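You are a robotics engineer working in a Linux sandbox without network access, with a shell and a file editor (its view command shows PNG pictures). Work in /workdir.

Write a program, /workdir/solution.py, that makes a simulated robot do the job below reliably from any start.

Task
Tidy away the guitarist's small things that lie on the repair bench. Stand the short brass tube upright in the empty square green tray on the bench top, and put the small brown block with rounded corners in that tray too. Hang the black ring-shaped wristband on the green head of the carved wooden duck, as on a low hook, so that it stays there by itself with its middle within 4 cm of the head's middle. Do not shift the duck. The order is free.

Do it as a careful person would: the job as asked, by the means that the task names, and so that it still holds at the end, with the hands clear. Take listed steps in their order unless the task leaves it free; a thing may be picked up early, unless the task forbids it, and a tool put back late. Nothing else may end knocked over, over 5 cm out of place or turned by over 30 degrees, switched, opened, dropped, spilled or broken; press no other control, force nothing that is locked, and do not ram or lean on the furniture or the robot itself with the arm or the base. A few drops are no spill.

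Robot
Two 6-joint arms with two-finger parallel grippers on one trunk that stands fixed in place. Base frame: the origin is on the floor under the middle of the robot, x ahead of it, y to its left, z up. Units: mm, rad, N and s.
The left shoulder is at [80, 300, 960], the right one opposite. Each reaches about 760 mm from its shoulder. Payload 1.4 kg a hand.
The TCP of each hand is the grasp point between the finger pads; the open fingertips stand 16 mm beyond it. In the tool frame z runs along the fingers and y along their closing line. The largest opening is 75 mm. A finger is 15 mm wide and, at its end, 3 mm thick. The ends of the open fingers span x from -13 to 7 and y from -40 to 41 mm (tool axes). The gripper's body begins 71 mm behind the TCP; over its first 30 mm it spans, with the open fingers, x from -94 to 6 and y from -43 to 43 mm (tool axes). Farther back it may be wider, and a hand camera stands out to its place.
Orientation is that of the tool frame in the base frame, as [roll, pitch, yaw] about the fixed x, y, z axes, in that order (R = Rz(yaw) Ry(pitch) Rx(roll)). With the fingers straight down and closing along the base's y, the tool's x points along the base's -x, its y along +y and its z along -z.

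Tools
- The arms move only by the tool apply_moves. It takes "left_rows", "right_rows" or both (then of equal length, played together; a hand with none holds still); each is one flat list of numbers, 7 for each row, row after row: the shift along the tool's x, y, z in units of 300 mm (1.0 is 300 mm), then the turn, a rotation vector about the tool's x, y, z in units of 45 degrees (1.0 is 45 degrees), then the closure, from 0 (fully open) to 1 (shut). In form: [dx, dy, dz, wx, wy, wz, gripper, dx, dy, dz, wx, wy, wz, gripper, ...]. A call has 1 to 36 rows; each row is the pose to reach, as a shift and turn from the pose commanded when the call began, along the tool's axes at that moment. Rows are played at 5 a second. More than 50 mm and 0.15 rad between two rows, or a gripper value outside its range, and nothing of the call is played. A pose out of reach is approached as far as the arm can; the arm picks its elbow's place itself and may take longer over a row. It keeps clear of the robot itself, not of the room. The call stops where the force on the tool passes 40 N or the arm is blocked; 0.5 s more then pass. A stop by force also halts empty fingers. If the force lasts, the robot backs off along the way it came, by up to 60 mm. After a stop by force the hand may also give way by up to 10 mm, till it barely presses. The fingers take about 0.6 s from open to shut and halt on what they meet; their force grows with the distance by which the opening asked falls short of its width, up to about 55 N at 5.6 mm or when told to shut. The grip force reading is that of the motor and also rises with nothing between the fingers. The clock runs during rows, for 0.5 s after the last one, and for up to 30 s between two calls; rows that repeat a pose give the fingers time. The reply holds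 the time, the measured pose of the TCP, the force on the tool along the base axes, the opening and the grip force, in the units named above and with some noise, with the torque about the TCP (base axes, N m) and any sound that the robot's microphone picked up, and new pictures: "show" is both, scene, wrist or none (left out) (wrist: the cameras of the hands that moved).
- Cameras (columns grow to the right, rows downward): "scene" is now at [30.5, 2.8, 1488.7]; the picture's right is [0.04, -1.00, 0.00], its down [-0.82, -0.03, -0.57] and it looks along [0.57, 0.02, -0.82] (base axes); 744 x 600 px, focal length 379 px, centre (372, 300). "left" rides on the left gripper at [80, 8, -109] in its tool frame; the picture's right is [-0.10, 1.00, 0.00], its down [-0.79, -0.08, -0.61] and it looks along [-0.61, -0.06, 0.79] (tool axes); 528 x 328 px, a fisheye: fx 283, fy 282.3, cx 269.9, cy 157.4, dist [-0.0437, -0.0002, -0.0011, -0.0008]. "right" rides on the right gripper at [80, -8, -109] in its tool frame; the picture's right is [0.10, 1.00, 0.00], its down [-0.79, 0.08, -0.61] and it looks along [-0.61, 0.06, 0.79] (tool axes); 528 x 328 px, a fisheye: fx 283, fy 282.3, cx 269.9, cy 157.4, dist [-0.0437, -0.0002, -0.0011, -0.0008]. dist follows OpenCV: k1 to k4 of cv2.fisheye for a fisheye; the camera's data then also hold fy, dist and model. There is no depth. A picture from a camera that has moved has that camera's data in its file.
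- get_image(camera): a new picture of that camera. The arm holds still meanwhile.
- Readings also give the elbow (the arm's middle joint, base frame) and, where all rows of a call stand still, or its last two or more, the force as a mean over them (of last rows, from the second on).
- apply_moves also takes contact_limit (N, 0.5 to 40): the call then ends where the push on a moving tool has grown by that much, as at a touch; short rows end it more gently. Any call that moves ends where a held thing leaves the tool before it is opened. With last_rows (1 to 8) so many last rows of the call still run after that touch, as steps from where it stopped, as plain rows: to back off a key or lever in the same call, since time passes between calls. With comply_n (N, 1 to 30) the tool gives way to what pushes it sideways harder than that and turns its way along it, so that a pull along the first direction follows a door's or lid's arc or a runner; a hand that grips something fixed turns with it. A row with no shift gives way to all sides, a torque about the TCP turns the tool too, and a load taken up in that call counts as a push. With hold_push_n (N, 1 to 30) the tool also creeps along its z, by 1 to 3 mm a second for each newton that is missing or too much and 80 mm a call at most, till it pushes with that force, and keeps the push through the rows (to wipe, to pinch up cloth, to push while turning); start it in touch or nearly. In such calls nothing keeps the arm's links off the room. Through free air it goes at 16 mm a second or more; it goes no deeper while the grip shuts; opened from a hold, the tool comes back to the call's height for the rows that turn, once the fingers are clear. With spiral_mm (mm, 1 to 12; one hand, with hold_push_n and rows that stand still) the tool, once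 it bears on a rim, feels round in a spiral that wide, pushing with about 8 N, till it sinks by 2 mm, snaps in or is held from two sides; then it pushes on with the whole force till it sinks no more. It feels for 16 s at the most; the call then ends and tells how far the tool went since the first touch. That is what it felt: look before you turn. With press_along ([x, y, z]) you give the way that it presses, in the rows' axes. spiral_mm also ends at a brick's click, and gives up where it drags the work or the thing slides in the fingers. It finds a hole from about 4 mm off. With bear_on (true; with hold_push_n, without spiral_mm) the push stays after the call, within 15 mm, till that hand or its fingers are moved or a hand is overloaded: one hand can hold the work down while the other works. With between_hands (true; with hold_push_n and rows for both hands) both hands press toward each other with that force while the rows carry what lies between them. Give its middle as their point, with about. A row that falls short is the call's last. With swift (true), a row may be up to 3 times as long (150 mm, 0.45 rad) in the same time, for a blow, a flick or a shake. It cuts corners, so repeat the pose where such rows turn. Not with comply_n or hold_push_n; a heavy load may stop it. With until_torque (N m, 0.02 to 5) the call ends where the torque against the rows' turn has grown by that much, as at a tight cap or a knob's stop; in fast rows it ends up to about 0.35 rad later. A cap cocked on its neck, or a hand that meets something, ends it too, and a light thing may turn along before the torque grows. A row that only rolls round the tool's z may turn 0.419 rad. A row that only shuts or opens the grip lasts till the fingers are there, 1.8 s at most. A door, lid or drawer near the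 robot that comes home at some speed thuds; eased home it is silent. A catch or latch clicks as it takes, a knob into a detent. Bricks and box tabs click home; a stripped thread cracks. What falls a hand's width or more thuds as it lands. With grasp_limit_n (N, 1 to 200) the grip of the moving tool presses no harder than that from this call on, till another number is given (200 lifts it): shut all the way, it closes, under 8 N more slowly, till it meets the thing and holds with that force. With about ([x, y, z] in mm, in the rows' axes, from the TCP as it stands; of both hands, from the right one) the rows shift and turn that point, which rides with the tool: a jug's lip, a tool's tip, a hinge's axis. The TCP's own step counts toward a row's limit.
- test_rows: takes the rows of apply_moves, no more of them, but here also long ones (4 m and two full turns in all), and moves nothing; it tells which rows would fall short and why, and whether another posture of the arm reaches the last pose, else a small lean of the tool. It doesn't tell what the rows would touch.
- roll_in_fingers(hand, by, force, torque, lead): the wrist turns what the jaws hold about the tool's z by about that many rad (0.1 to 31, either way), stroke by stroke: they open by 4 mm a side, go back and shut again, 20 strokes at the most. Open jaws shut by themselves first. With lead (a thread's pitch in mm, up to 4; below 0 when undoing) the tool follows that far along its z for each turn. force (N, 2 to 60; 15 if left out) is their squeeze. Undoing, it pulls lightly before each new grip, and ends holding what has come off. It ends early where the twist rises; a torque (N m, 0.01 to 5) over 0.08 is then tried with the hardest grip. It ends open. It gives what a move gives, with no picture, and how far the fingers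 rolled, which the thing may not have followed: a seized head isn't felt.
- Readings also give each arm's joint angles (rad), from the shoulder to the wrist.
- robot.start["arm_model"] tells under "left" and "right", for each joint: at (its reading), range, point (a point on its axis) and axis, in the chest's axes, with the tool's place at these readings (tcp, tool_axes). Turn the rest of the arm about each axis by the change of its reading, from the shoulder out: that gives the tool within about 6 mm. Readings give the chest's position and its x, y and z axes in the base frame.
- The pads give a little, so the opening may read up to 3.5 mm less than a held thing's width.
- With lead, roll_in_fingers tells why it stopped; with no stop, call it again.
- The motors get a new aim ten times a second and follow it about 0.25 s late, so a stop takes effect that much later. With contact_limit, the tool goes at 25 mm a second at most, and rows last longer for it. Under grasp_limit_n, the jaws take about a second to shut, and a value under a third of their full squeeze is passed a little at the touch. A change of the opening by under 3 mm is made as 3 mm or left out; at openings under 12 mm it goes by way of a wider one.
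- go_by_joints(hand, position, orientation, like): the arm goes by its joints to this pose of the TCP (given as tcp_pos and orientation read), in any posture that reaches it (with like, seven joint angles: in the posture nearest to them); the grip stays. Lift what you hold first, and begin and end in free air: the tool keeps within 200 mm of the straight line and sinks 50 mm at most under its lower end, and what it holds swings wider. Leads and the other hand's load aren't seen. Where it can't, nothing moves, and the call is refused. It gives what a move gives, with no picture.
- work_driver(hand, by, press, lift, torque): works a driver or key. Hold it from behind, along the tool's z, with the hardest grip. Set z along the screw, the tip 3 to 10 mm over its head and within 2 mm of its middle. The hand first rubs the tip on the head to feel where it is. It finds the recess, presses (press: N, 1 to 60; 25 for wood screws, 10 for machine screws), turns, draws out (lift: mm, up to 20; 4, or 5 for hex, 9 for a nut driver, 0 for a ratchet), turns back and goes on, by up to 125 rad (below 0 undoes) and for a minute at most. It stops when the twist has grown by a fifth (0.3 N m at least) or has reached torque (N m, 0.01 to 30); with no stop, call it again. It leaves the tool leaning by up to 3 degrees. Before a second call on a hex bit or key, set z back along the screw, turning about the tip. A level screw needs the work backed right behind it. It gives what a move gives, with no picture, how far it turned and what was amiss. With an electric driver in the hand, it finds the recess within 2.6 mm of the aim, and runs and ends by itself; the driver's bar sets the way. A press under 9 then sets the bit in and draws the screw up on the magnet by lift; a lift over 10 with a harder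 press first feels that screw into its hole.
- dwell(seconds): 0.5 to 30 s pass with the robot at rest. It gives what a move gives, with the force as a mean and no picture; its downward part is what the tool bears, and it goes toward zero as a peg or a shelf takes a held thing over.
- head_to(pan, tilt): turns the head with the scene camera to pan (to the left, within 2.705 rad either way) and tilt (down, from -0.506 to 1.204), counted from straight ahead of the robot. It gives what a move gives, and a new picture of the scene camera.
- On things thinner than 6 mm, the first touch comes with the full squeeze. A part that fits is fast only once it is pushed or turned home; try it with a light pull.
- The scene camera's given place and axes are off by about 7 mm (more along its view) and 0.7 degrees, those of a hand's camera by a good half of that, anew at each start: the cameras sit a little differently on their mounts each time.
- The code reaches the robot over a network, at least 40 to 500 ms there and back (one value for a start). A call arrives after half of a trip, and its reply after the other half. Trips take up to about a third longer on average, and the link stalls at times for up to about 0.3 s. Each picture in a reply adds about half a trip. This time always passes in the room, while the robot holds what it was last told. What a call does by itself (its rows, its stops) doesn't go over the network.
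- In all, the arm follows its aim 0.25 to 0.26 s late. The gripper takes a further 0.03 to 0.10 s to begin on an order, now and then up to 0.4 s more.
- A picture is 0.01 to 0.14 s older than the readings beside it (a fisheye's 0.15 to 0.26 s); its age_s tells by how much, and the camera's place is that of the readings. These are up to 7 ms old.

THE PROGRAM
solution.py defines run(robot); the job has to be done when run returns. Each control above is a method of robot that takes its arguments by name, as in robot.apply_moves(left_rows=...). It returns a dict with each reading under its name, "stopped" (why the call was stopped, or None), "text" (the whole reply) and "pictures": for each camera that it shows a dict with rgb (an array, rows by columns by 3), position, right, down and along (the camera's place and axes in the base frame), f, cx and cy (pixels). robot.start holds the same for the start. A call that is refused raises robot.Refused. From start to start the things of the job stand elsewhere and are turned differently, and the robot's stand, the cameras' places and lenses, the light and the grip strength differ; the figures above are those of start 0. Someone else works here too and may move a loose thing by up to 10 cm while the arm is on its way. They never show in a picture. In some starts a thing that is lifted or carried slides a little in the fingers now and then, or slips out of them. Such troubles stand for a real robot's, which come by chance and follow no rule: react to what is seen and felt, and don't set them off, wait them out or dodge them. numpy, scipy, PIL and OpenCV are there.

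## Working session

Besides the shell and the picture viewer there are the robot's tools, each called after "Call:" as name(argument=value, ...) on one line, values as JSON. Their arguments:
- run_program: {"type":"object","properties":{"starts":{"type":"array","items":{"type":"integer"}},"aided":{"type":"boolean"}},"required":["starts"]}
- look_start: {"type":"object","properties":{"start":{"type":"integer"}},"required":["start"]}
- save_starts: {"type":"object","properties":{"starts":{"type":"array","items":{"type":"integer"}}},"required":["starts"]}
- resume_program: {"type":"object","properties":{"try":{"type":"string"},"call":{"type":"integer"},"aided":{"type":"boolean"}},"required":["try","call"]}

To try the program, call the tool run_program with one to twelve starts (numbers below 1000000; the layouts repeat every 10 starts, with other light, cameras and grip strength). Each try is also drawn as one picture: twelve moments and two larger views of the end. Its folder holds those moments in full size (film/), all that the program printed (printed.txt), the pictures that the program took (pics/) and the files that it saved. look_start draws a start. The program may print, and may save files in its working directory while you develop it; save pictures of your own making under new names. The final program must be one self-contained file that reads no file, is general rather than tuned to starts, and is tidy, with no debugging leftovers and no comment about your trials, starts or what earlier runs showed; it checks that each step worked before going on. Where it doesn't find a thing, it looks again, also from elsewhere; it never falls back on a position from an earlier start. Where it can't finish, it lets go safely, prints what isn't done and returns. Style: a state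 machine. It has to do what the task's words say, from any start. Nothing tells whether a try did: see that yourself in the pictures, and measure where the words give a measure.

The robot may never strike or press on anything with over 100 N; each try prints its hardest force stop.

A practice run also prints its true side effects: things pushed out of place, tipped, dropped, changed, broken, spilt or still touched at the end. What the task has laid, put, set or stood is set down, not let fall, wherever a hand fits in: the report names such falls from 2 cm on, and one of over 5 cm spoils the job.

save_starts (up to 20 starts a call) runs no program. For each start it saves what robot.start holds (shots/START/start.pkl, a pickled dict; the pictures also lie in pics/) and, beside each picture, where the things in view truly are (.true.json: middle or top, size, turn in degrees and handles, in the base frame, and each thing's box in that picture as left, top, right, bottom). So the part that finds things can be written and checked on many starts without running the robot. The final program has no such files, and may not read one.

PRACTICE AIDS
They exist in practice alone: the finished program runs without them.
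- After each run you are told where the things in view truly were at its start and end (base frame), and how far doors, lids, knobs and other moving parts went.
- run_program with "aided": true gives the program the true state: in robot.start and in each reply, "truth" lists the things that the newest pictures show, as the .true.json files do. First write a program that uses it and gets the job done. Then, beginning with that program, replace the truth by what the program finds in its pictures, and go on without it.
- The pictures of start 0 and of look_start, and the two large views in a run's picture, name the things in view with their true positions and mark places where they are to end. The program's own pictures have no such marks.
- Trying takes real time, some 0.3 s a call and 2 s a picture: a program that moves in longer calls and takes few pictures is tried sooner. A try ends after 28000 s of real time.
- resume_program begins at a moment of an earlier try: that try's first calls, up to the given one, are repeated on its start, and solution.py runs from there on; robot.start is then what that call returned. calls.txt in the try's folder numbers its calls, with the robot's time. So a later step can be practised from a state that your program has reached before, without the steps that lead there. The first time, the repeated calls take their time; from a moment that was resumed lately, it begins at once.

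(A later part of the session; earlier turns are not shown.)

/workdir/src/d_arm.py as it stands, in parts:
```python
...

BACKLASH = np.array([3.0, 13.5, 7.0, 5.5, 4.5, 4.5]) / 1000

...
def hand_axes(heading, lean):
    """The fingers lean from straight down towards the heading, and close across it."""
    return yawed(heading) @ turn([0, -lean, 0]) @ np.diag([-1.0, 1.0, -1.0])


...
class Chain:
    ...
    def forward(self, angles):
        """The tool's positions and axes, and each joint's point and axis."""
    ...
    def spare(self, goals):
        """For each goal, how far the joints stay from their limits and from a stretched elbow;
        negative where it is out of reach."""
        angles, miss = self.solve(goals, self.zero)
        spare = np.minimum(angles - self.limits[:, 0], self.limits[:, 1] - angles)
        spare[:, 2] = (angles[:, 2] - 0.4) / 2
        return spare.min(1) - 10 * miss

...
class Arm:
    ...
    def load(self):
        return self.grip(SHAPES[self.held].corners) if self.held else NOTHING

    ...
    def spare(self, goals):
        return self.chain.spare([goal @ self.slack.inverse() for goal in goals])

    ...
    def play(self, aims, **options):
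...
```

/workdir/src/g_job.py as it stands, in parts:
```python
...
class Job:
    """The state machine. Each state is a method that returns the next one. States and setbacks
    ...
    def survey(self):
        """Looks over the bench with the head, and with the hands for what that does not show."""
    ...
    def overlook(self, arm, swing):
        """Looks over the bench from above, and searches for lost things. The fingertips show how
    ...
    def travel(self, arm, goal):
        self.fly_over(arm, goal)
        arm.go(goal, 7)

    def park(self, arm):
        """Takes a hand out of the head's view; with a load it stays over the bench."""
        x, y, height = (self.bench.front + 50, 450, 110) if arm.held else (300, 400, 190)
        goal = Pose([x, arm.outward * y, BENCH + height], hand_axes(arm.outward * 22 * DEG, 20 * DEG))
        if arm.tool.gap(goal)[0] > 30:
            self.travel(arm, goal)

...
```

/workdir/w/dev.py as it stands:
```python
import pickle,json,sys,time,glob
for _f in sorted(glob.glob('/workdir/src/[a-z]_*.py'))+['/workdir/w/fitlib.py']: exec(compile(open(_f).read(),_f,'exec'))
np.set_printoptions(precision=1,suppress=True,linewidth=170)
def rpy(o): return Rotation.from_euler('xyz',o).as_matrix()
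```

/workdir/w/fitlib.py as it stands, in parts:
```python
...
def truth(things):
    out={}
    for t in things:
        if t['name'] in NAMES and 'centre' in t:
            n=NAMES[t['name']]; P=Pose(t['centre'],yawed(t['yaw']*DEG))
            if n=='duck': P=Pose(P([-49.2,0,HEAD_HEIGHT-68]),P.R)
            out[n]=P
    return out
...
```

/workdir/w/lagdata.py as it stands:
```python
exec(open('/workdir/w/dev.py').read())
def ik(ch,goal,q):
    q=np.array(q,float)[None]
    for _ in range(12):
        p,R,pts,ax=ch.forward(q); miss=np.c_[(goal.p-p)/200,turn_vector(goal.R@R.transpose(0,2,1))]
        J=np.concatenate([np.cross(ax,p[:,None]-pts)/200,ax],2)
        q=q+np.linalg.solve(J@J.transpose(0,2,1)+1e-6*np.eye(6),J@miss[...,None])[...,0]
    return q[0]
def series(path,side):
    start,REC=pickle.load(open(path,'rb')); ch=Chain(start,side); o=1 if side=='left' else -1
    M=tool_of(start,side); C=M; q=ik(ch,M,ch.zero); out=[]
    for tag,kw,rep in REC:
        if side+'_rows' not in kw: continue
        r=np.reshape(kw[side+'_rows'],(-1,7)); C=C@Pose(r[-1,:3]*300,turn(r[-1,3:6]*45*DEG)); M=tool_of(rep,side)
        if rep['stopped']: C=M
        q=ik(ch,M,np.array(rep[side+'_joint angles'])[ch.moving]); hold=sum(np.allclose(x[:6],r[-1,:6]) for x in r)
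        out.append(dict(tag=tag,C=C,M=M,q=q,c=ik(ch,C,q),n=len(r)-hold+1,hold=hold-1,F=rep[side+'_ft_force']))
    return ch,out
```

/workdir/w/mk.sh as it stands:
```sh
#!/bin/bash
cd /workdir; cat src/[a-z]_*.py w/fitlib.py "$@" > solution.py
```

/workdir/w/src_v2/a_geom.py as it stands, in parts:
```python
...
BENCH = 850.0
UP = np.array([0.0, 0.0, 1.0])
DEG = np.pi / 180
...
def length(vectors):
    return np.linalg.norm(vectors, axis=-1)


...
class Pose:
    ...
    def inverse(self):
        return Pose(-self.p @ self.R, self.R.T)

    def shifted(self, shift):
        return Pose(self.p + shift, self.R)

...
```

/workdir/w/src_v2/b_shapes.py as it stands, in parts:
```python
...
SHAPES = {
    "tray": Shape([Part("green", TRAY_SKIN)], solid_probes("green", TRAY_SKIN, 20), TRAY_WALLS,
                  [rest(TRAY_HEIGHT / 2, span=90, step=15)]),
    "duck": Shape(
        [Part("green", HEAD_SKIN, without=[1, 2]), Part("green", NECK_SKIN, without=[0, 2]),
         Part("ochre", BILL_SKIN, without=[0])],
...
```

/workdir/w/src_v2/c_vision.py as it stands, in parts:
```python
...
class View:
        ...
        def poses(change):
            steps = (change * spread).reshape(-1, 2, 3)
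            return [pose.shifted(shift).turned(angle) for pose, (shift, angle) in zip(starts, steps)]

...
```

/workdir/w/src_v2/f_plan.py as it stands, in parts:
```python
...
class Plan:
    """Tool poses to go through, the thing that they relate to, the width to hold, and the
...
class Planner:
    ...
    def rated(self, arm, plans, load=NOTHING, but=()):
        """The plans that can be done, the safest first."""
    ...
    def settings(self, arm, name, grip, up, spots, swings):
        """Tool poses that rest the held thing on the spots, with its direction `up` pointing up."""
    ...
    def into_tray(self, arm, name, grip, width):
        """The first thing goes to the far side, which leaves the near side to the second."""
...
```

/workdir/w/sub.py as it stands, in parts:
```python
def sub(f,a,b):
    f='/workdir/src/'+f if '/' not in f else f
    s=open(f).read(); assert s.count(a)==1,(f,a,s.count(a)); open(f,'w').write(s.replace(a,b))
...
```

```bash
cd /workdir && cat > w/b7.py <<'E'
exec(open('/workdir/w/lagdata.py').read())
D=np.array([2.3,14,6.5,4,3.6,3.5])/1e3
for st in (34,35):
  for side in ('right','left'):
    ch,S=series(f'/workdir/runs/017_start{st}/calls.pkl',side)
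    for i,s in enumerate(S):
        if not i: continue
        p=S[i-1]; pred=np.clip(p['q'],s['c']-D,s['c']+D); e=s['M'].p-ch.forward(pred[None])[0][0]
        if length(e)>5.5:
            for k in (i-1,i,i+1):
                s,p=S[k],S[k-1]
                print(st,side[0],k,'*' if k==i else ' ',s['tag'],s['n'],'dM',s['M'].p-p['M'].p,'dq',(s['q']-p['q'])*1e3,'lag',(s['c']-s['q'])*1e3,'F',s['F'],e if k==i else '')
            print()
E
python3 w/b7.py | cut -c1-220 | head -70
```

```text
34 r 58   610 2 dM [ 1.5 -0.3 49.6] dq [   2.9    0.1 -192.2  184.     8.6   -3.1] lag [ 2.6  1.7  7.3 -0.5  4.7  0.2] F [4.6, -0.4, 2.0] 
34 r 59 * 560 5 dM [-35.1  55.3  -7.8] dq [  23.7  -84.9   90.5  162.1 -243.7 -291.3] lag [  5.  -13.2 -11.2  10.9  -0.2  -3.6] F [3.7, -0.6, -0.8] [-2.1 -0.3 -5.2]
34 r 60   560 5 dM [  0.   -0.8 -58.2] dq [  -3.1   18.   195.9 -202.3   -7.    -4.1] lag [-1.  10.1  7.1 -3.9 -1.2 -3.6] F [0.2, -0.4, 0.8] 

34 r 91   560 4 dM [-31.9  75.9   4.2] dq [ 129.3 -154.3  172.1  121.7  121.4   53.6] lag [  2.6 -27.1  28.3  -8.7   5.3   4.1] F [6.0, -2.9, 1.4] 
34 r 92 * 560 8 dM [ -5.   -1.9 -61.9] dq [ -12.1  -23.1  290.6 -276.9  -22.9   -9.6] lag [ -2.5  11.4  16.7 -13.2  -0.2   1.1] F [0.8, 1.2, 2.7] [ 2.  -0.2 15.1]
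34 r 93   560 1 dM [ 3.6  0.1 -0.8] dq [  3.3   7.8  -5.7 -11.2   5.4   6.8] lag [-0.2 10.8 -5.6 -6.4  3.4  3.3] F [-5.9, 2.1, -0.7] 

34 r 113   610 8 dM [180.3 -54.6  -3.5] dq [  -9.3  690.7 -954.5   36.5 -159.9   32.9] lag [ 1.5 15.9 -8.5  4.2 -6.4  4.7] F [-8.2, 4.3, -2.3] 
34 r 114 * 610 9 dM [ -3.6   2.9 -74.8] dq [   3.5  -39.3  360.1 -302.     5.4   -1.7] lag [  4.8  20.5 -14.5   9.2   6.6  -1.2] F [-4.1, 1.3, 0.9] [-0.2 -1.1 14. ]
34 r 115   610 1 dM [ 0.6 -0.1  0.6] dq [  0.    6.  -14.5  11.4  -1.   -1.1] lag [  6.6  19.1 -21.4  12.5   9.8   6.6] F [-6.9, 1.9, -0.8] 

34 l 1   560 11 dM [192.2 173.8 -13.5] dq [-322.9  262.5 -246.5 -702.4  -37.5  -34.2] lag [ -4.7  14.9 -13.4  -6.   -3.5  10.5] F [-5.2, -2.8, -2.0] 
34 l 2 * 560 13 dM [  0.2   1.9 -61.9] dq [  -3.3  -14.5  286.8 -305.6    7.1   30.1] lag [ -3.6   9.9  13.1 -14.2   3.1   3.5] F [-5.7, -1.6, 1.9] [ 0.6 -0.5  9. ]
34 l 3   560 1 dM [ 1.  -2.2 -1.8] dq [ 2.5  1.1  6.4 -9.3 -7.6 -6.3] lag [  1.6 -19.6  12.9 -13.    1.8  -5.2] F [-1.0, -1.1, -1.3] 

34 l 20   610 9 dM [171.7  84.5   1.8] dq [-127.9  474.  -587.5 -354.8 -388.9 -841.2] lag [-2.9 11.3 -7.5  8.9 -0.2 -5.2] F [-8.1, -3.3, -1.9] 
34 l 21 * 610 12 dM [  1.6  -2.7 -59.2] dq [  16.9  -18.7  289.1 -303.1   41.3   -9.2] lag [ 3.1  9.7 10.3 -3.9  6.5 -3.9] F [1.5, 0.8, 1.9] [ 1.8  0.6 12.6]
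34 l 22   610 3 dM [ -4.6  -1.5 -15.9] dq [  2.1  -1.5  62.1 -52.5   7.8  -2.2] lag [  1.7 -16.8  12.1 -19.2   4.8  -7.1] F [5.0, 2.1, 0.9] 

34 l 85   610 1 dM [ -3.8  -0.8 -15.6] dq [  1.3  -4.4  69.9 -64.5   7.3 -10.1] lag [ -1.9 -18.1   5.7 -10.3   4.6  -5. ] F [4.6, 1.3, 0.5] 
34 l 86 * 610 1 dM [0.1 1.1 1.1] dq [-2.1 -1.4  0.3 -2.8 -0.9  3.8] lag [ -2.  -21.3 -10.8  -2.8   5.6   5.3] F [0.3, -0.1, -2.0] [-1.2 -0.6 -5.8]
34 l 87   610 1 dM [ 2.5 -1.7  7.8] dq [  4.6  -6.  -16.   13.7   2.4   4.2] lag [ -0.6 -18.5   1.3  -4.9   4.1   2. ] F [-2.2, -0.7, -1.6] 

34 l 91   610 1 dM [ 0.6  0.3 -5.5] dq [-0.2 14.8 -9.9  5.4 -1.9 -4.3] lag [-3.5 11.   0.5  4.2 -5.3 -0.8] F [-5.2, -2.2, 0.2] 
34 l 92 * 610 3 dM [ 1.  0. 46.] dq [  -0.4    5.2 -191.9  187.2   -3.8    1. ] lag [-3.3 -1.9 18.7 -6.5 -2.2  7.2] F [-3.6, -2.4, -1.6] [2.5 0.4 5.5]
34 l 93   560 4 dM [-24.  -81.7  -6.8] dq [154.1 -98.7 112.6 141.1 182.4 201. ] lag [  0.2 -20.6   6.5   7.4   1.    4.9] F [-0.6, 0.7, -1.6] 

34 l 113   610 9 dM [ -0.5  -3.  -68.8] dq [   6.3   10.8  251.5 -257.2   12.1   21.3] lag [  3.2   4.1  24.  -26.    5.1   7.2] F [-0.2, 0.9, 1.7] 
34 l 114 * 610 1 dM [-2.1  0.  -5.4] dq [ -0.9  -4.2  28.6 -23.5   1.1   2.7] lag [  4.3 -23.3   9.4 -13.5   4.6   7.1] F [7.3, 2.3, -0.7] [-1.9  0.7 -5.7]
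34 l 115   610 2 dM [ 4.  -0.4 13.9] dq [  2.  -10.1 -25.5  14.5  -0.9   2.9] lag [  3.3 -23.1   6.8  -6.   -0.3   3.5] F [4.5, 2.9, -1.2] 

35 r 19   610 3 dM [ -2.   -2.4 -16.9] dq [ -8.2  14.5  35.8 -39.7 -13.    0. ] lag [ -4.   12.5  10.3 -17.2  -6.2  -1.2] F [0.2, 0.6, 1.2] 
35 r 20 * 610 2 dM [ 0.9 -2.8 -0.7] dq [ -2.9  -1.7  12.6 -22.8   2.4  -4.2] lag [ -1.6 -19.8   0.9  -5.5   5.1  -1.1] F [0.8, 0.1, -0.5] [-1.9  0.4 -5.9]
35 r 21   610 2 dM [0.8 2.4 6.7] dq [  3.8  -7.6 -11.1  15.2   0.7   7.5] lag [  1.6 -18.5  -5.3   1.4   5.    0.3] F [5.0, -1.4, -1.4] 

35 r 45   610 8 dM [192.7 -36.2  -1.3] dq [  97.6  616.9 -793.7  -73.9   90.2   51.6] lag [ 2.  11.3 -0.8 -3.2  2.2  0.8] F [-3.9, 0.9, -1.0] 
35 r 46 * 610 8 dM [ -2.3   1.4 -62.1] dq [   1.1   -8.1  260.7 -251.2    8.4   30.3] lag [  3.6  12.5  15.  -12.5   4.8   6.5] F [0.2, -0.3, 2.1] [ 0.4 -0.9  6.9]
35 r 47   610 1 dM [-0.9  1.4 -5. ] dq [  1.5  -1.2  21.1 -18.    1.3   7.9] lag [ 2.7  2.6  1.8 -1.4  3.8  0.6] F [2.4, -1.7, 0.8] 

35 r 56   610 2 dM [ 0.9 -2.4 44.7] dq [  -3.8    9.  -193.2  184.    -3.1   -4.5] lag [-1.1  8.3 -1.5  5.9 -2.6 -3.1] F [-12.1, 4.8, -4.3] 
35 r 57 * 560 5 dM [-33.8  56.3  -6.5] dq [  27.7  -78.5   74.   172.7 -237.9 -291.2] lag [  3.4 -18.5  -8.6   4.3  -4.3  -4.8] F [-0.2, -0.3, -3.2] [-2.7  0.2 -8. ]
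35 r 58   560 5 dM [ -2.3  -0.7 -58.8] dq [  -4.8    7.9  214.8 -209.4  -10.3   -8.8] lag [-0.9 14.8  0.5 -3.9 -2.  -0.5] F [1.2, 0.5, 0.1] 

35 r 77   610 8 dM [179.2 -76.   -1.5] dq [ -31.1  618.  -801.8  -92.5 -150.1  -94.4] lag [-2.4  5.5  6.3 -4.9 -4.7 -7.2] F [-8.8, 4.7, -2.4] 
35 r 78 * 610 5 dM [ -0.5  -0.4 -66.7] dq [  -6.3  -20.1  314.1 -313.5  -21.5   -6.4] lag [ -3.1  16.4   1.8   0.1 -10.1  -4.7] F [1.2, 0.9, 1.7] [ 0.6 -0.9 10.4]
35 r 79   610 2 dM [  2.   -1.6 -19.5] dq [ -2.9  55.1 -39.   16.7  -6.6   3.3] lag [-2.1  9.7 -4.6 -6.9 -4.7  4. ] F [-6.3, 3.8, -1.9] 

35 r 105   420 2 dM [-1.8  0.5 43.8] dq [  -0.4  -27.8 -139.9  167.3    0.8    1.4] lag [ -5.1  -5.9 -16.9  11.2  -8.1  -7.2] F [0.0, 1.3, -2.8] 
35 r 106 * 610 8 dM [182.  -54.2  -6.1] dq [ -10.4  698.5 -959.9   33.4 -168.1   33.2] lag [ -1.7   5.1 -10.8   9.9  -4.9   2. ] F [7.6, -2.7, 2.4] [ 0.5 -0.8 -6.2]
35 r 107   610 9 dM [ -3.2   1.3 -63.6] dq [   4.1  -49.2  337.7 -280.1   14.9   -6.6] lag [ 3.1  4.8 11.2 -8.3  1.9 -1.2] F [0.7, -0.7, 1.3] 

35 r 106   610 8 dM [182.  -54.2  -6.1] dq [ -10.4  698.5 -959.9   33.4 -168.1   33.2] lag [ -1.7   5.1 -10.8   9.9  -4.9   2. ] F [7.6, -2.7, 2.4] 
35 r 107 * 610 9 dM [ -3.2   1.3 -63.6] dq [   4.1  -49.2  337.7 -280.1   14.9   -6.6] lag [ 3.1  4.8 11.2 -8.3  1.9 -1.2] F [0.7, -0.7, 1.3] [ 0.9 -1.3 12.2]
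35 r 108   610 1 dM [-0.9  0.9 -5.4] dq [ -0.7   2.9  14.  -11.4  -4.2   5.5] lag [ 4.  14.   1.3  0.4 -2.8  2.2] F [-0.5, -0.2, 1.3] 

35 l 1   560 11 dM [194.9 182.   -6.8] dq [-335.5  260.7 -268.3 -697.   -18.1  -31.3] lag [-3.7 11.2 -5.1 -7.8 -5.7  7.2] F [-6.3, -1.6, -1.7] 
35 l 2 * 560 13 dM [ -0.9   0.3 -62.4] dq [  -1.4  -23.6  304.1 -313.7    5.1   23.8] lag [-3.6 15.8  8.6 -9.7  2.9  3.1] F [0.3, -0.6, 2.1] [ 0.8 -0.4 12.8]
35 l 3   560 1 dM [-0.2 -0.4 -3.6] dq [ 0.3  7.  -0.8  0.8 -2.4 -5.1] lag [ -2.7  11.1  11.  -12.5  -3.7  -3.5] F [-0.8, -0.6, 0.7] 

35 l 17   610 9 dM [170.6  85.5   0.3] dq [-129.2  470.1 -575.7 -361.4 -384.  -839.9] lag [ -3.1  15.5 -12.2   5.8  -6.   -1.9] F [-8.1, -4.1, -2.5] 
35 l 18 * 610 12 dM [  1.7  -3.3 -60.6] dq [  17.4  -16.7  291.3 -307.2   40.7   -4.3] lag [ 2.6 13.9 -0.4  2.3  1.7 -5. ] F [1.7, 0.4, 2.3] [0.2 0.5 8.1]
35 l 19   610 1 dM [-1.4  0.1  0.3] dq [-2.  -0.5 -5.1 13.3 -5.3 -4.9] lag [-0.2 -2.9 -9.3  0.1 -2.  -0.5] F [-3.9, -1.2, -0.7] 

35 l 47   610 9 dM [ -0.2   0.4 -63.8] dq [  -7.6   33.   174.1 -164.1  -27.8   -9.1] lag [ -6.4  19.4   1.   -3.8 -12.9  -1.6] F [0.0, 0.2, 2.2] 
35 l 48 * 610 1 dM [-4.7  0.9 -7.2] dq [ -7.   -5.2  32.2 -12.8 -11.1  -0.5] lag [ -5.2 -21.7   5.8  -9.4  -7.7   6.2] F [5.9, 3.4, -0.6] [-1.1 -1.5 -5.5]
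35 l 49   610 1 dM [ 3.3 -0.9  9.8] dq [  5.1 -14.9   0.4 -11.3   9.2   8.6] lag [ -1.  -14.9  -7.2  -2.    0.5  -0.8] F [0.8, 0.4, -1.8] 

35 l 83   610 2 dM [ 1.1 -0.3 29.6] dq [  0.7 -20.4 -80.6  97.1  -1.    3.7] lag [ -4.1 -13.9 -11.9  12.8  -2.3   3.1] F [3.1, 0.5, -1.7] 
35 l 84 * 610 2 dM [ 0.1  1.  49.9] dq [  -0.8   -1.6 -194.1  193.4    1.4   -3.5] lag [-4.2 11.8  5.2  3.   1.2 -2.4] F [-4.5, -2.5, -0.7] [ 2.  -0.1  5.5]
```

```bash
cd /workdir && cat w/p1.py w/fitlib.py w/sub.py && python3 w/p1.py
```

```text
exec(open('w/dev.py').read())
class R: pass
for s in range(10):
    r=R(); r.start=pickle.load(open(f'shots/{s}/start.pkl','rb')); job=Job(r)
    log=pickle.load(open(f'runs/004_start{s if s>4 else s+10}/log.pkl','rb')); T=truth([l[4] for l in log if l[0]=='head'][0]['truth'])
    job.bench.poses=T; job.bench.lost=set(); job.bench.front=422; line=''
    for n in DESTINATION:
        t0=time.time(); risk,arm,p=job.planner.transfer(n,True)
        if p is None: line+=f'{n} NONE | '; continue
        t=p.stations[-1]; g=t.inverse()@T[n]; pl=job.planner.places(arm,n,g,p.width,True)[0]; P=pl.stations[-1]@g; L=T[DESTINATION[n]].inverse()@P
        line+=f'{n} {arm.side[0]} {p.risk:.2f}+{pl.risk:.2f} {p.kind} h{np.arctan2(*ahead(t)[1::-1])/DEG:.0f} o{p.opening:.0f}/{pl.opening:.0f} {L.p[:2].round()} t{np.arccos(min(1,L.R[2,2]))/DEG:.0f} {time.time()-t0:.1f}s| '; T[n]=P
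    print(s,line)
def draw(view,rgb,items,camera=None,scale=1,others=True):
    camera=camera or view.camera
    im=cv2.resize(np.ascontiguousarray(rgb[...,::-1]),None,fx=scale,fy=scale,interpolation=cv2.INTER_CUBIC)
    for i,(shape,pose) in enumerate(items):
        for col,X,n in view.outline(shape,pose,camera):
            hid=view.hidden(pose(X),camera,items[:i]+items[i+1:])
            for (u,v),h in zip((view.project(pose(X),camera)+.5)*scale-.5,hid):
                if 0<=u<im.shape[1]-2 and 0<=v<im.shape[0]-2: im[int(round(v)):int(round(v))+(scale>1)+1,int(round(u))]=(255,0,255) if h else (255,255,0)
    return im
NAMES={'brass slide':'tube','green tested tray':'tray','felt waxing block':'block','wristband':'band','carved duck':'duck'}
def truth(things):
    out={}
    for t in things:
        if t['name'] in NAMES and 'centre' in t:
            n=NAMES[t['name']]; P=Pose(t['centre'],yawed(t['yaw']*DEG))
            if n=='duck': P=Pose(P([-49.2,0,HEAD_HEIGHT-68]),P.R)
            out[n]=P
    return out
def tool_of(rep,side): return Pose(rep[side+'_tcp_pos'],rpy(rep[side+'_orientation']))
def sub(f,a,b):
    f='/workdir/src/'+f if '/' not in f else f
    s=open(f).read(); assert s.count(a)==1,(f,a,s.count(a)); open(f,'w').write(s.replace(a,b))
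def between(f,a,b,new):
    f='/workdir/src/'+f if '/' not in f else f
    s=open(f).read(); i=s.index(a); j=s.index(b,i); open(f,'w').write(s[:i]+new+s[j:])
0 block r 0.13+0.37 ((1, -1), 36) h-44 o65/45 [17.  0.] t0 4.5s| tube r 0.15+0.40 (0, 48) h22 o55/45 [-30. -17.] t0 1.6s| band l 0.33+0.63 (-1, 40) h-33 o34/13 [ 1. -2.] t10 2.5s| 
1 block NONE | tube r 0.08+0.23 (0, 48) h30 o55/45 [17.  0.] t0 3.0s| band l 0.29+0.59 (-1, 40) h-14 o34/13 [ 0. -2.] t12 2.5s| 
2 block r 0.09+0.41 ((1, 1), 40) h57 o65/45 [17.  0.] t0 4.8s| tube r 0.11+0.46 (0, 52) h25 o55/45 [-30.  17.] t0 1.4s| band l 0.29+0.59 (-1, 40) h-14 o34/13 [ 0. -2.] t12 2.4s| 
3 block r 0.09+0.42 ((1, 1), 40) h-3 o65/55 [17.  0.] t0 5.1s| tube r 0.32+0.39 (0, 48) h7 o39/45 [-30.   0.] t0 1.6s| band l 0.32+0.50 (-1, 44) h5 o34/13 [-1. -2.] t20 2.3s| 
4 block r 0.19+0.41 ((1, -1), 40) h103 o65/45 [17.  0.] t0 5.5s| tube r 0.10+0.31 (0, 36) h40 o55/45 [-30.  17.] t0 2.5s| band l 0.29+0.59 (-1, 40) h-14 o34/13 [ 0. -2.] t12 2.6s| 
5 block r 0.14+0.33 ((1, -1), 32) h82 o65/55 [17.  0.] t0 4.8s| tube r 0.19+0.27 (0, 28) h52 o55/45 [-30.   0.] t0 3.9s| band l 0.32+0.40 (-1, 44) h-2 o34/13 [-2. -2.] t24 2.9s| 
6 block r 0.14+0.48 ((0, -1), 40) h53 o75/60 [30.  0.] t0 4.3s| tube r 0.08+0.16 (0, 44) h25 o55/45 [-17.   0.] t0 2.6s| band l 0.29+0.59 (-1, 40) h-14 o34/13 [ 0. -2.] t12 2.8s| 
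7 block r 0.11+0.33 ((1, 1), 32) h-20 o65/55 [17.  0.] t0 5.3s| tube r 0.15+0.27 (0, 28) h35 o55/45 [-30.   0.] t0 4.0s| band l 0.32+0.40 (-1, 44) h-2 o34/13 [-2. -2.] t24 3.1s| 
8 block r 0.27+0.42 ((1, 1), 40) h7 o65/55 [17.  0.] t0 3.8s| tube r 0.10+0.36 (0, 36) h49 o55/45 [-30.   0.] t0 3.2s| band l 0.32+0.50 (-1, 44) h5 o34/13 [-1. -2.] t20 2.4s| 
9 block r 0.09+0.41 ((1, -1), 40) h-5 o65/45 [17.  0.] t0 5.1s| tube r 0.10+0.31 (0, 36) h45 o55/45 [-30.  17.] t0 3.1s| band l 0.29+0.59 (-1, 40) h-14 o34/13 [ 0. -2.] t12 2.5s| 
```

```bash
cd /workdir && cat > w/p2.py <<'E'
exec(open('w/dev.py').read())
np.set_printoptions(precision=2,suppress=True,linewidth=170)
class R: pass
for s in (1,6):
    r=R(); r.start=pickle.load(open(f'shots/{s}/start.pkl','rb')); job=Job(r)
    log=pickle.load(open(f'runs/004_start{s if s>4 else s+10}/log.pkl','rb')); T=truth([l[4] for l in log if l[0]=='head'][0]['truth'])
    job.bench.poses=T; job.bench.lost=set(); job.bench.front=422; arm=job.arms[0]; pl=job.planner
    print({n:p.p for n,p in T.items()})
    tube=T.pop('tube'); picks=pl.picks(arm,'block'); print([(p.kind,round(p.risk,2)) for p in picks])
    picks=[p for p in picks if p.kind[1] in (36,44) and p.kind[0][0]==1][:2]
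    T['tube']=tube; tp=[p for p in pl.picks(arm,'tube') if p.kind[1] in (36,44,52)]; block=T['block']
    xs=(-40,-20,0,20,40); A=np.zeros((5,5)); B=A.copy()
    for i,x in enumerate(xs):
        for j,y in enumerate(xs):
            T['tube']=Pose(T['tray']([x,y,8]))
            A[i,j]=min([9]+[q.risk for p in picks for q in pl.into_tray(arm,'block',p.stations[-1].inverse()@block,35)[:1]])
            del T['tube']; best=9
            for p in tp:
                grip=p.stations[-1].inverse()@tube; plans=[Plan([t.shifted(r*UP) for r in (75,12,0)],'tray',25,m,1/m) for t in pl.settings(arm,'tube',grip,grip.R[:,2],[T['tray']([x,y,0])],(-30,-15,0,15,30)) for m in (20,10)]
                best=min([best]+[q.risk for q in pl.rated(arm,plans,grip(SHAPES['tube'].corners),['tube'])])
            B[i,j]=best
    print('block after tube at rows x, cols y\n',A,'\ntube itself\n',B)
E
python3 w/p2.py
```

```text
{'tube': array([516., -38., 880.]), 'block': array([625., -93., 865.]), 'band': array([580.,  10., 857.]), 'duck': array([513.8, 200. , 965.3]), 'tray': array([ 620., -220.,  875.])}
[(((1, 1), 52), np.float64(0.31)), (((1, 1), 44), np.float64(0.19)), (((1, 1), 48), np.float64(0.16))]
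block after tube at rows x, cols y
 [[0.34 0.34 0.58 0.39 0.39]
 [0.4  0.83 0.71 0.81 0.58]
 [0.38 9.   9.   9.   0.43]
 [0.38 9.   9.   9.   0.39]
 [0.34 0.38 0.6  0.43 0.38]] 
tube itself
 [[9.   0.53 0.52 0.46 9.  ]
 [9.   0.22 0.15 0.23 9.  ]
 [9.   0.18 0.09 0.18 9.  ]
 [9.   0.18 0.09 0.18 9.  ]
 [9.   0.69 0.76 0.74 9.  ]]
{'tube': array([547., -71., 880.]), 'block': array([476., -33., 865.]), 'band': array([580.,  10., 857.]), 'duck': array([513.8, 200. , 965.3]), 'tray': array([ 620., -220.,  875.])}
[(((1, 1), 20), np.float64(0.51)), (((1, 1), 52), np.float64(0.42)), (((0, -1), 12), np.float64(0.4)), (((1, 1), 24), np.float64(0.34)), (((1, 1), 28), np.float64(0.28)), (((0, -1), 52), np.float64(0.32)), (((1, 1), 48), np.float64(0.26)), (((1, 1), 32), np.float64(0.25)), (((1, 1), 36), np.float64(0.24)), (((1, 1), 44), np.float64(0.24)), (((1, 1), 40), np.float64(0.24)), (((0, -1), 16), np.float64(0.23)), (((0, -1), 20), np.float64(0.2)), (((0, -1), 24), np.float64(0.18)), (((0, -1), 28), np.float64(0.17)), (((0, -1), 32), np.float64(0.16)), (((0, -1), 48), np.float64(0.15)), (((0, -1), 36), np.float64(0.15)), (((0, -1), 40), np.float64(0.14)), (((0, -1), 44), np.float64(0.13))]
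block after tube at rows x, cols y
 [[0.34 0.34 0.57 0.39 0.39]
 [0.4  0.83 0.71 0.81 0.54]
 [0.35 0.85 9.   0.81 0.35]
 [0.35 0.64 0.77 0.64 0.35]
 [0.24 0.35 0.55 0.35 0.23]] 
tube itself
 [[9.   0.53 0.52 0.46 9.  ]
 [9.   0.22 0.15 0.23 9.  ]
 [9.   0.18 0.09 0.18 9.  ]
 [9.   0.18 0.09 0.18 9.  ]
 [9.   0.69 0.76 0.74 9.  ]]
```

View /workdir/shots/1/pics/000_scene.png

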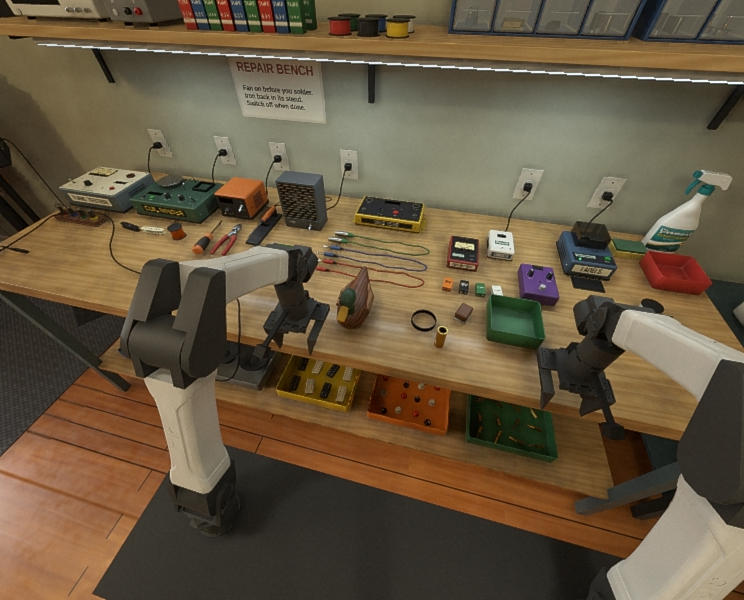

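```bash
cd /workdir && sed -i 's/xs=(-40,-20,0,20,40); A=np.zeros((5,5))/xs=(-36,-30,-24,24,30); ys=(-28,-22,-16,16,22,28); A=np.zeros((5,6))/; s/for j,y in enumerate(xs)/for j,y in enumerate(ys)/' w/p2.py && python3 w/p2.py | grep -v float64
```

```text
{'tube': array([516., -38., 880.]), 'block': array([625., -93., 865.]), 'band': array([580.,  10., 857.]), 'duck': array([513.8, 200. , 965.3]), 'tray': array([ 620., -220.,  875.])}
block after tube at rows x, cols y
 [[0.34 0.38 0.59 0.58 0.39 0.39]
 [0.54 0.51 0.62 0.61 0.57 0.58]
 [0.74 0.59 9.   0.81 0.58 0.62]
 [0.6  0.61 9.   9.   9.   0.58]
 [0.38 0.55 9.   9.   0.53 0.43]] 
tube itself
 [[0.44 0.39 0.39 0.4  0.4  0.45]
 [0.39 0.29 0.27 0.24 0.28 0.43]
 [0.4  0.24 0.19 0.19 0.24 0.41]
 [0.39 0.21 0.15 0.14 0.21 0.39]
 [0.39 0.25 0.21 0.22 0.25 0.39]]
{'tube': array([547., -71., 880.]), 'block': array([476., -33., 865.]), 'band': array([580.,  10., 857.]), 'duck': array([513.8, 200. , 965.3]), 'tray': array([ 620., -220.,  875.])}
block after tube at rows x, cols y
 [[0.34 0.38 0.48 0.58 0.39 0.39]
 [0.5  0.5  0.62 0.61 0.57 0.58]
 [0.69 0.59 0.77 0.81 0.58 0.62]
 [0.42 0.55 0.55 0.64 0.61 0.55]
 [0.38 0.48 0.55 0.55 0.53 0.43]] 
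tube itself
 [[0.44 0.39 0.39 0.4  0.4  0.45]
 [0.39 0.29 0.27 0.24 0.28 0.43]
 [0.4  0.24 0.19 0.19 0.24 0.41]
 [0.39 0.21 0.15 0.14 0.21 0.39]
 [0.39 0.25 0.21 0.22 0.25 0.39]]
```

```bash
cd /workdir && ls runs/014_start31/pics | head -5; cut -c1-200 runs/014_start31/log.txt | grep -v watch | head -120
```

```text
000_left.json
000_left.png
000_right.json
000_right.png
000_scene.json
    0 SURVEY c0
   10     search tray 0.91/1.0 [ 637.  -227.1  875. ] up[0. 0. 1.]
   10     search duck 0.68/1.0 [531.1 200.9 965.3] up[0. 0. 1.]
   10     search band 0.54/1.0 [597.6   7.1 857. ] up[0. 0. 1.]
   10     search block 0.86/1.0 [644.5 -98.4 865. ] up[0. 0. 1.]
   10     search tube 0.45/1.0 [530.9 -41.6 880. ] up[0. 0. 1.]
   10   scene#0 c6  tray:0.92/1.0 duck:0.69/1.0 band:0.56/1.0 block:0.86/1.0 tube:0.70/1.0  2.5s
   10 CHOOSE c6
   10   plan tube right tube risk 0.08 open 55 at [530.1 -41.4 892. ] lean 48 head 44 2.5s  
   10 APPROACH c6
   22   look#1 c10 d[ 1.  -0.4  0.9] 0.2 tray:0.90/1.0 duck:0.64/1.0 band:0.88/0.8 block:0.90/1.0 tube:0.81/1.0  0.3s
   22   overlook right 25 True slack [-11.2  -7.5  -5.3] [ 0.9 -2.4 -1. ] mount [  78.7   -4.4 -107. ]
   22 CHOOSE c10
   22   plan tube right tube risk 0.08 open 55 at [531.5 -41.1 892. ] lean 48 head 44 2.6s  
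   22 APPROACH c10
   29   look#2 c13 d[ 0.4  0.3 -1. ] 0.6 duck:0.72/1.0  tube@[531.5 -41.1 880. ] e[15.5 -3.1  0. ] 0.1s
   32   look#4 c15 d[ 0.7  0.4 -1.1] 0.6 tray:0.87/0.3 duck:0.63/0.9 band:0.84/0.5 block:0.60/1.0 tube:0.79/0.8  tube@[531.2 -41.  880. ] e[15.2 -3.   0. ] 0.1s
   40   look#6 c23 d[-0.5 -0.5  0.1] 0.4 tray:0.62/0.3 duck:0.62/0.7 band:0.83/0.4 block:0.59/1.0 tube:0.64/1.0  tube@[529.6 -41.7 880. ] e[13.6 -3.7  0. ] 0.1s
   43   look#8 c25 d[-0.2 -0.   0.3] 0.1 tray:0.61/0.3 duck:0.62/0.8 band:0.82/0.4 block:0.64/1.0 tube:0.58/1.0  tube@[529.3 -41.5 880. ] e[13.3 -3.5  0. ] 0.1s
   47   look#10 c29 d[ 0.9  0.1 -0.9] 0.2 tray:0.62/0.3 duck:0.55/0.4 band:0.00/0.3 block:0.62/1.0 tube:0.73/1.0  tube@[529.1 -43.2 880. ] e[13.1 -5.2  0. ] 0.1s
   47 GRASP c29
   50 LIFT c30
   53     grip [ 7.7 -0.3  4.6] d[ 0.3 -0.3 -0.5] [-0.6  0.6 -0.3] q0.63/0.7 w22.6 at [528.3 -42.5 914.8] tilt0 ([515.0, -38.0, 914.0], 1)
   53     gone band 0.00/0.5
   53   look#12 c33 d[-0.1 -0.2 -0. ] 0.1 tray:0.62/0.3 duck:0.57/1.0 block:0.58/1.0 LOST band 0.1s
   53   TROUBLE Trouble('the band is not where it was')
   53 RECOVER c33
   55 SURVEY c34
   56     search tray 0.05/1.0 [772. 462. 875.] up[0. 0. 1.]
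   56     search band 0.58/1.0 [655.2  81.9 857. ] up[0. 0. 1.]
   56     search block 0.42/0.3 [729.1 216.9 875. ] up[-1.  0.  0.]
   56   scene#14 c35  duck:0.72/1.0 band:0.59/1.0  2.9s
   56 CARRY c35
   65     grip [ 7.6 -0.1  4.8] d[-0.1  0.2  0.2] [-0.1  0.6 -0.2] q0.67/0.6 w22.6 at [ 651.6 -224.1  959.1] tilt1 ([640.0, -213.0, 960.0], 1)
   65   look#15 c39 d[ 2.7  3.7 -1.2] 1.2 tray:0.88/0.4 band:0.86/0.4 block:0.91/0.6  tray@[ 636.8 -225.6  875. ] e[16.8 -5.6  0. ] 0.1s
   74     grip [ 7.6 -0.1  4.8] SAME q0.59/0.3 w22.6 at [ 652.9 -225.9  893. ] tilt1 ([639.0, -222.0, 893.0], 0)
   74   look#17 c47 d[ 0.5 -0.4 -2. ] 0.1 tray:0.73/0.5  tray@[ 634.1 -223.5  875. ] e[14.1 -3.5  0. ] 0.1s
   77     grip [ 7.6 -0.1  4.8] SAME q0.57/0.3 w22.6 at [ 650.4 -222.7  895.3] tilt0 ([636.0, -219.0, 897.0], 1)
   77   look#19 c50 d[ 0.5 -0.2  0.3] 0.2 tray:0.75/0.5 band:0.65/0.2  tray@[ 634.6 -223.9  875. ] e[14.6 -3.9  0. ] 0.1s
   81   plan tube right tray risk 0.24 open 43 at [ 653.3 -225.4  891.8] lean 48 head 7 1.0s err [-0.5  2.  -0.7]
   81 RELEASE c53
   86   look#21 c57 d[-0.8  0.7  1.7] 0.4 tray:0.89/0.4 band:0.86/0.5 block:0.91/0.6 tube:0.77/0.6  tube@[ 651.9 -223.2  883. ] e[14.9 -5.2 -1. ] 0.1s
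   86 CHOOSE c57
   86   plan band left band risk 0.45 open 34 at [636.2  53.8 867.2] lean 44 head -20 1.7s  
   86 APPROACH c57
   99   look#23 c62 d[ 0.1 -0.3 -0.2] 0.0 tray:0.90/0.6 duck:0.57/1.0 band:0.90/1.0 block:0.73/1.0 tube:0.42/0.2  0.3s
   99   overlook left 25 True slack [-13.3   0.8  -1.5] [-1.4 -4.1 -0.6] mount [  78.5    8.7 -107.5]
   99 CHOOSE c62
   99   plan band left band risk 0.46 open 34 at [636.2  53.5 867.2] lean 44 head -20 1.6s  
   99 APPROACH c62
  106   look#24 c65 d[ 0.8 -5.3 -0.1] 1.0 tray:0.86/0.7 tube:0.68/0.7  band@[652.7  82.1 857. ] e[15.7 -1.9  0. ] 0.1s
  110   look#26 c68 d[ 0.1 -0.5  1.9] 0.5 tray:0.88/0.8 band:0.88/1.0 block:0.78/1.0 tube:0.60/0.4  band@[653.8  81.8 857. ] e[16.8 -2.2  0. ] 0.1s
  114   look#28 c71 d[ 0.2 -0.6 -0.4] 0.2 tray:0.83/0.6 band:0.87/1.0 block:0.79/1.0 tube:0.45/0.3  band@[654.5  81.4 857. ] e[17.5 -2.6  0. ] 0.1s
  120   look#30 c77 d[ 0.3 -0.5 -0.4] 0.2 tray:0.76/0.6 band:0.87/0.9 block:0.64/1.0 tube:0.40/0.2  band@[654.2  80.9 857. ] e[17.2 -3.1  0. ] 0.1s
  120 GRASP c77
  123 LIFT c78
  126     grip [ 1.2 31.5 11.4] d[-1.4 -1.   1.8] [-0.7 -0.3  0.6] q0.79/0.8 w5.3 at [656.   80.4 887.5] tilt1 ([637.0, 84.0, 887.0], 1)
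  126   look#32 c81 d[-0.1  0.6  0.6] 0.3 tray:0.84/0.5 block:0.80/1.0 tube:0.46/0.3  0.1s
  126 CARRY c81
  133     grip [ 1.2 31.5 11.3] d[ 0.  -0.  -0.1] [-0.3  0.   0. ] q0.76/0.8 w5.3 at [ 539.7  197.7 1008. ] tilt17 ([520.0, 196.0, 1009.0], 17)
  133   look#34 c86 d[-1.9  1.2  1.4] 1.3 tray:0.88/0.8 duck:0.70/0.5 block:0.77/1.0 tube:0.67/0.7  duck@[529.7 200.1 965.3] e[15.9  0.1  0. ] 0.1s
  138     grip [ 1.1 31.4 11.5] d[-0.2 -0.1  0.2] [-0.2 -0.2 -0.2] q0.64/0.8 w5.3 at [538.1 197.9 993.1] tilt16 ([521.0, 199.0, 993.0], 16)
  138   look#36 c91 d[0.6 0.4 0.2] 0.3 tray:0.87/0.7 duck:0.55/0.5 block:0.79/1.0 tube:0.57/0.7  duck@[529.3 199.6 965.3] e[15.5 -0.4  0. ] 0.1s
  142     grip [ 1.6 31.1 10.7] d[ 0.5 -0.3 -0.8] [-0.1  0.3 -0.2] q0.66/0.7 w5.3 at [532.9 197.1 976.6] tilt16 ([516.0, 198.0, 975.0], 16)
  142   look#38 c95 d[ 0.5  0.1 -1.5] 0.2 tray:0.84/0.6 duck:0.39/0.7 block:0.78/1.0 tube:0.52/0.7  duck@[527.9 198.8 965.3] e[14.1 -1.2  0. ] 0.1s
  147   plan band left duck risk 0.61 open 13 at [522.6 165.4 974.3] lean 28 head -0 1.0s err [ 1.  -0.1 -1.1]
  147 RELEASE c99
  151   look#40 c103 d[-0.3 -0.7  1.4] 0.3 tray:0.89/0.7 duck:0.73/0.5 block:0.77/1.0 tube:0.59/0.8 band:0.67/0.7  band@[526.  196.6 955.1] e[17.  -0.4  1.1] 0.1s
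  151 CHOOSE c103
  151   plan block right block risk 0.21 open 65 at [638.4 -95.8 866.7] lean 48 head -22 0.9s  
  151 APPROACH c103
  165   look#42 c109 d[0.5 3.2 2.3] 2.3 tray:0.86/0.4 tube:0.72/0.6  block@[639.3 -96.1 865. ] e[14.3 -3.1  0. ] 0.1s
  170   look#44 c113 d[-1.5  3.3 -2.3] 0.4 tray:0.84/0.9 block:0.69/1.0 tube:0.50/0.5  block@[638.4 -97.2 865. ] e[13.4 -4.2  0. ] 0.1s
  179   look#46 c121 d[-0.1 -0.6 -1.3] 0.2 tray:0.67/0.8 block:0.74/1.0 tube:0.49/0.3  block@[640.5 -97.5 865. ] e[15.5 -4.5  0. ] 0.1s
  184   look#48 c125 d[0.5 0.3 1. ] 0.3 tray:0.63/0.5 block:0.74/1.0  block@[638.8 -98.4 865. ] e[13.8 -5.4  0. ] 0.1s
  184 GRASP c125
  187 LIFT c126
  191     grip [1.1 0.  0.1] SAME q0.50/1.0 w34.6 at [639.5 -96.3 893. ] tilt0 ([624.0, -92.0, 892.0], 2)
  191   look#50 c130 d[-0.8 -0.1 -0.7] 0.4 tray:0.66/0.8 tube:0.54/0.3  0.1s
  191 CARRY c130
  197     grip [1.1 0.  0.1] SAME q0.63/1.0 w34.6 at [ 478.1 -327.8  964.6] tilt6 ([467.0, -331.0, 968.0], 7)
  197   look#52 c133 d[ 2.7 -3.1  2.7] 2.2 tray:0.73/0.9 tube:0.32/0.6  0.1s
  199     grip [1.1 0.  0.1] SAME q0.61/1.0 w34.6 at [ 481.  -329.7  929.6] tilt1 ([467.0, -326.0, 931.0], 2)
  199   look#54 c135 d[-0.1  0.2 -0.2] 0.5 tray:0.71/0.8 tube:0.40/0.4  0.1s
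  203     grip [1.1 0.  0.1] SAME q0.65/1.0 w34.6 at [ 478.4 -330.9  877.7] tilt0 ([465.0, -327.0, 879.0], 1)
  203   look#56 c138 d[ 2.1  1.7 -1. ] 0.4 tray:0.80/0.7  0.1s
  206   plan block right None risk 0.16 open 51 at [ 479.6 -330.   865.9] lean 48 head -4 1.4s err [ 0.1  0.1 -1.4]
  206 RELEASE c140
  211   look#58 c144 d[-2.3 -1.5  1.9] 0.3 tray:0.74/0.9 tube:0.40/0.5 block:0.94/0.7  block@[ 475.8 -329.7  865. ] e[12.8 -1.7  0. ] 0.1s
  211 CHOOSE c144
  211   plan block right block risk 0.33 open 75 at [ 475.9 -328.4  868.2] lean 32 head -94 4.4s  
  211 APPROACH c144
  224   look#60 c148 d[0. 0. 0.] 0.0   block@[ 475.8 -329.7  865. ] e[12.8 -1.7  0. ] 0.1s
  226   look#62 c150 d[4.3 6.2 1.5] 4.7 tray:0.40/0.3 tube:0.43/0.2 block:0.24/1.0  block@[ 475.8 -329.7  865. ] e[12.8 -1.7  0. ] 0.1s
  226   TROUBLE Trouble("the hand's camera does not show the block")
  226 RECOVER c150
  228 SURVEY c151
  236     search block 0.88/1.0 [ 472.3 -332.8  865. ] up[0. 0. 1.]
  236   scene#64 c155  tray:0.92/1.0 duck:0.67/0.8 tube:0.76/1.0 band:0.70/0.6 block:0.88/1.0  0.7s
  236 CHOOSE c155
  236   plan block right block risk 0.42 open 75 at [ 471.9 -333.9  868.2] lean 32 head 85 4.4s  
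  236 APPROACH c155
  248     gone duck 0.01/0.5
  248     gone band 0.17/0.7
  248   look#65 c158 d[-8.9 -4.7  5. ] 5.7 tray:0.90/1.0 tube:0.84/0.9 block:0.38/0.6 LOST band,duck block@[ 467.2 -350.5  865. ] e[  4.2 -22.5   0. ] 0.2s
  248   TROUBLE Trouble('the band is not where it was')
  248 RECOVER c158
  250 SURVEY c159
  256     search duck 0.59/1.0 [523.5 197.  965.3] up[0. 0. 1.]
  256     search band 0.70/0.7 [522.1 194.6 953.8] up[-0.5  0.1  0.9]
  256   scene#67 c162  tray:0.91/1.0 duck:0.68/0.8 tube:0.76/1.0 band:0.71/0.6 block:0.88/1.0  1.4s
  256 CHOOSE c162
  256   plan block right block risk 0.08 open 65 at [ 469.5 -336.5  868.6] lean 24 head -5 4.1s  
  256 APPROACH c162
  268   look#68 c165 d[-1.8 -1.1 -2.8] 4.7 tray:0.87/1.0 tube:0.77/0.9  block@[ 470.6 -336.6  865. ] e[ 7.6 -8.6  0. ] 0.1s
  270   look#70 c167 d[ 0.  -1.4 -4.1] 0.7 tray:0.78/0.8 block:0.78/1.0  block@[ 470.1 -330.1  865. ] e[ 7.1 -2.1  0. ] 0.1s
  278   look#72 c174 d[ 0.3  0.4 -1.2] 0.2 tray:0.70/0.6 block:0.80/1.0  block@[ 470.2 -330.7  865. ] e[ 7.2 -2.7  0. ] 0.1s
  283   look#74 c178 d[0.5 0.1 0.3] 0.3 tray:0.59/0.4 block:0.86/1.0  block@[ 468.1 -330.4  865. ] e[ 5.1 -2.4  0. ] 0.1s
  283 GRASP c178
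  286 LIFT c179
```

```bash
cd /workdir && cat > /tmp/e.py <<'E'
exec(open('/workdir/w/sub.py').read())
sub('d_arm.py','BACKLASH = np.array([3.0, 13.5, 7.0, 5.5, 4.5, 4.5]) / 1000','BACKLASH = np.array([2.5, 13.5, 6.5, 4.5, 4.0, 4.0]) / 1000')
E
python3 /tmp/e.py; cat > w/x6.py <<'E'
import pickle
def run(robot):
    job=Job(robot); job.survey(); out=[]
    try:
      for arm in job.arms:
        job.arm=arm; job.overlook(arm,25); o=arm.outward
        base=job.bench.poses['band'].p*[1,1,0]
        for dx,dy,h,lean in ((-60,-60,25,28),(-30,-60,40,44),(-80,-40,0,36),(-80,-120,70,36),(-80,-150,100,32),(-60,-100,85,44),(-60,-60,40,36),(-80,20,-20,36),(-110,-60,-55,32),(-30,-80,20,48)):
            goal=Pose(base+[dx,-o*dy,BENCH+(120 if o<0 else 185)],hand_axes(-o*h*DEG,lean*DEG))
            if arm.spare([goal])[0]<0.02: continue
            try:
                job.travel(arm,goal)
            except Trouble as t: print(t); continue
            rep=arm.play([arm.aim],show='wrist'); out.append((arm.side,h,lean,(arm.mount.p,arm.mount.R),(arm.slack.p,arm.slack.R),{k:v for k,v in rep.items() if k!='text'}))
        job.park(arm)
    finally: pickle.dump(({k:v for k,v in robot.start.items() if k!='pictures'},{n:(p.p,p.R) for n,p in job.bench.poses.items()},out),open('out.pkl','wb'))
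E
w/mk.sh w/x6.py
```

```text
(no output)
```

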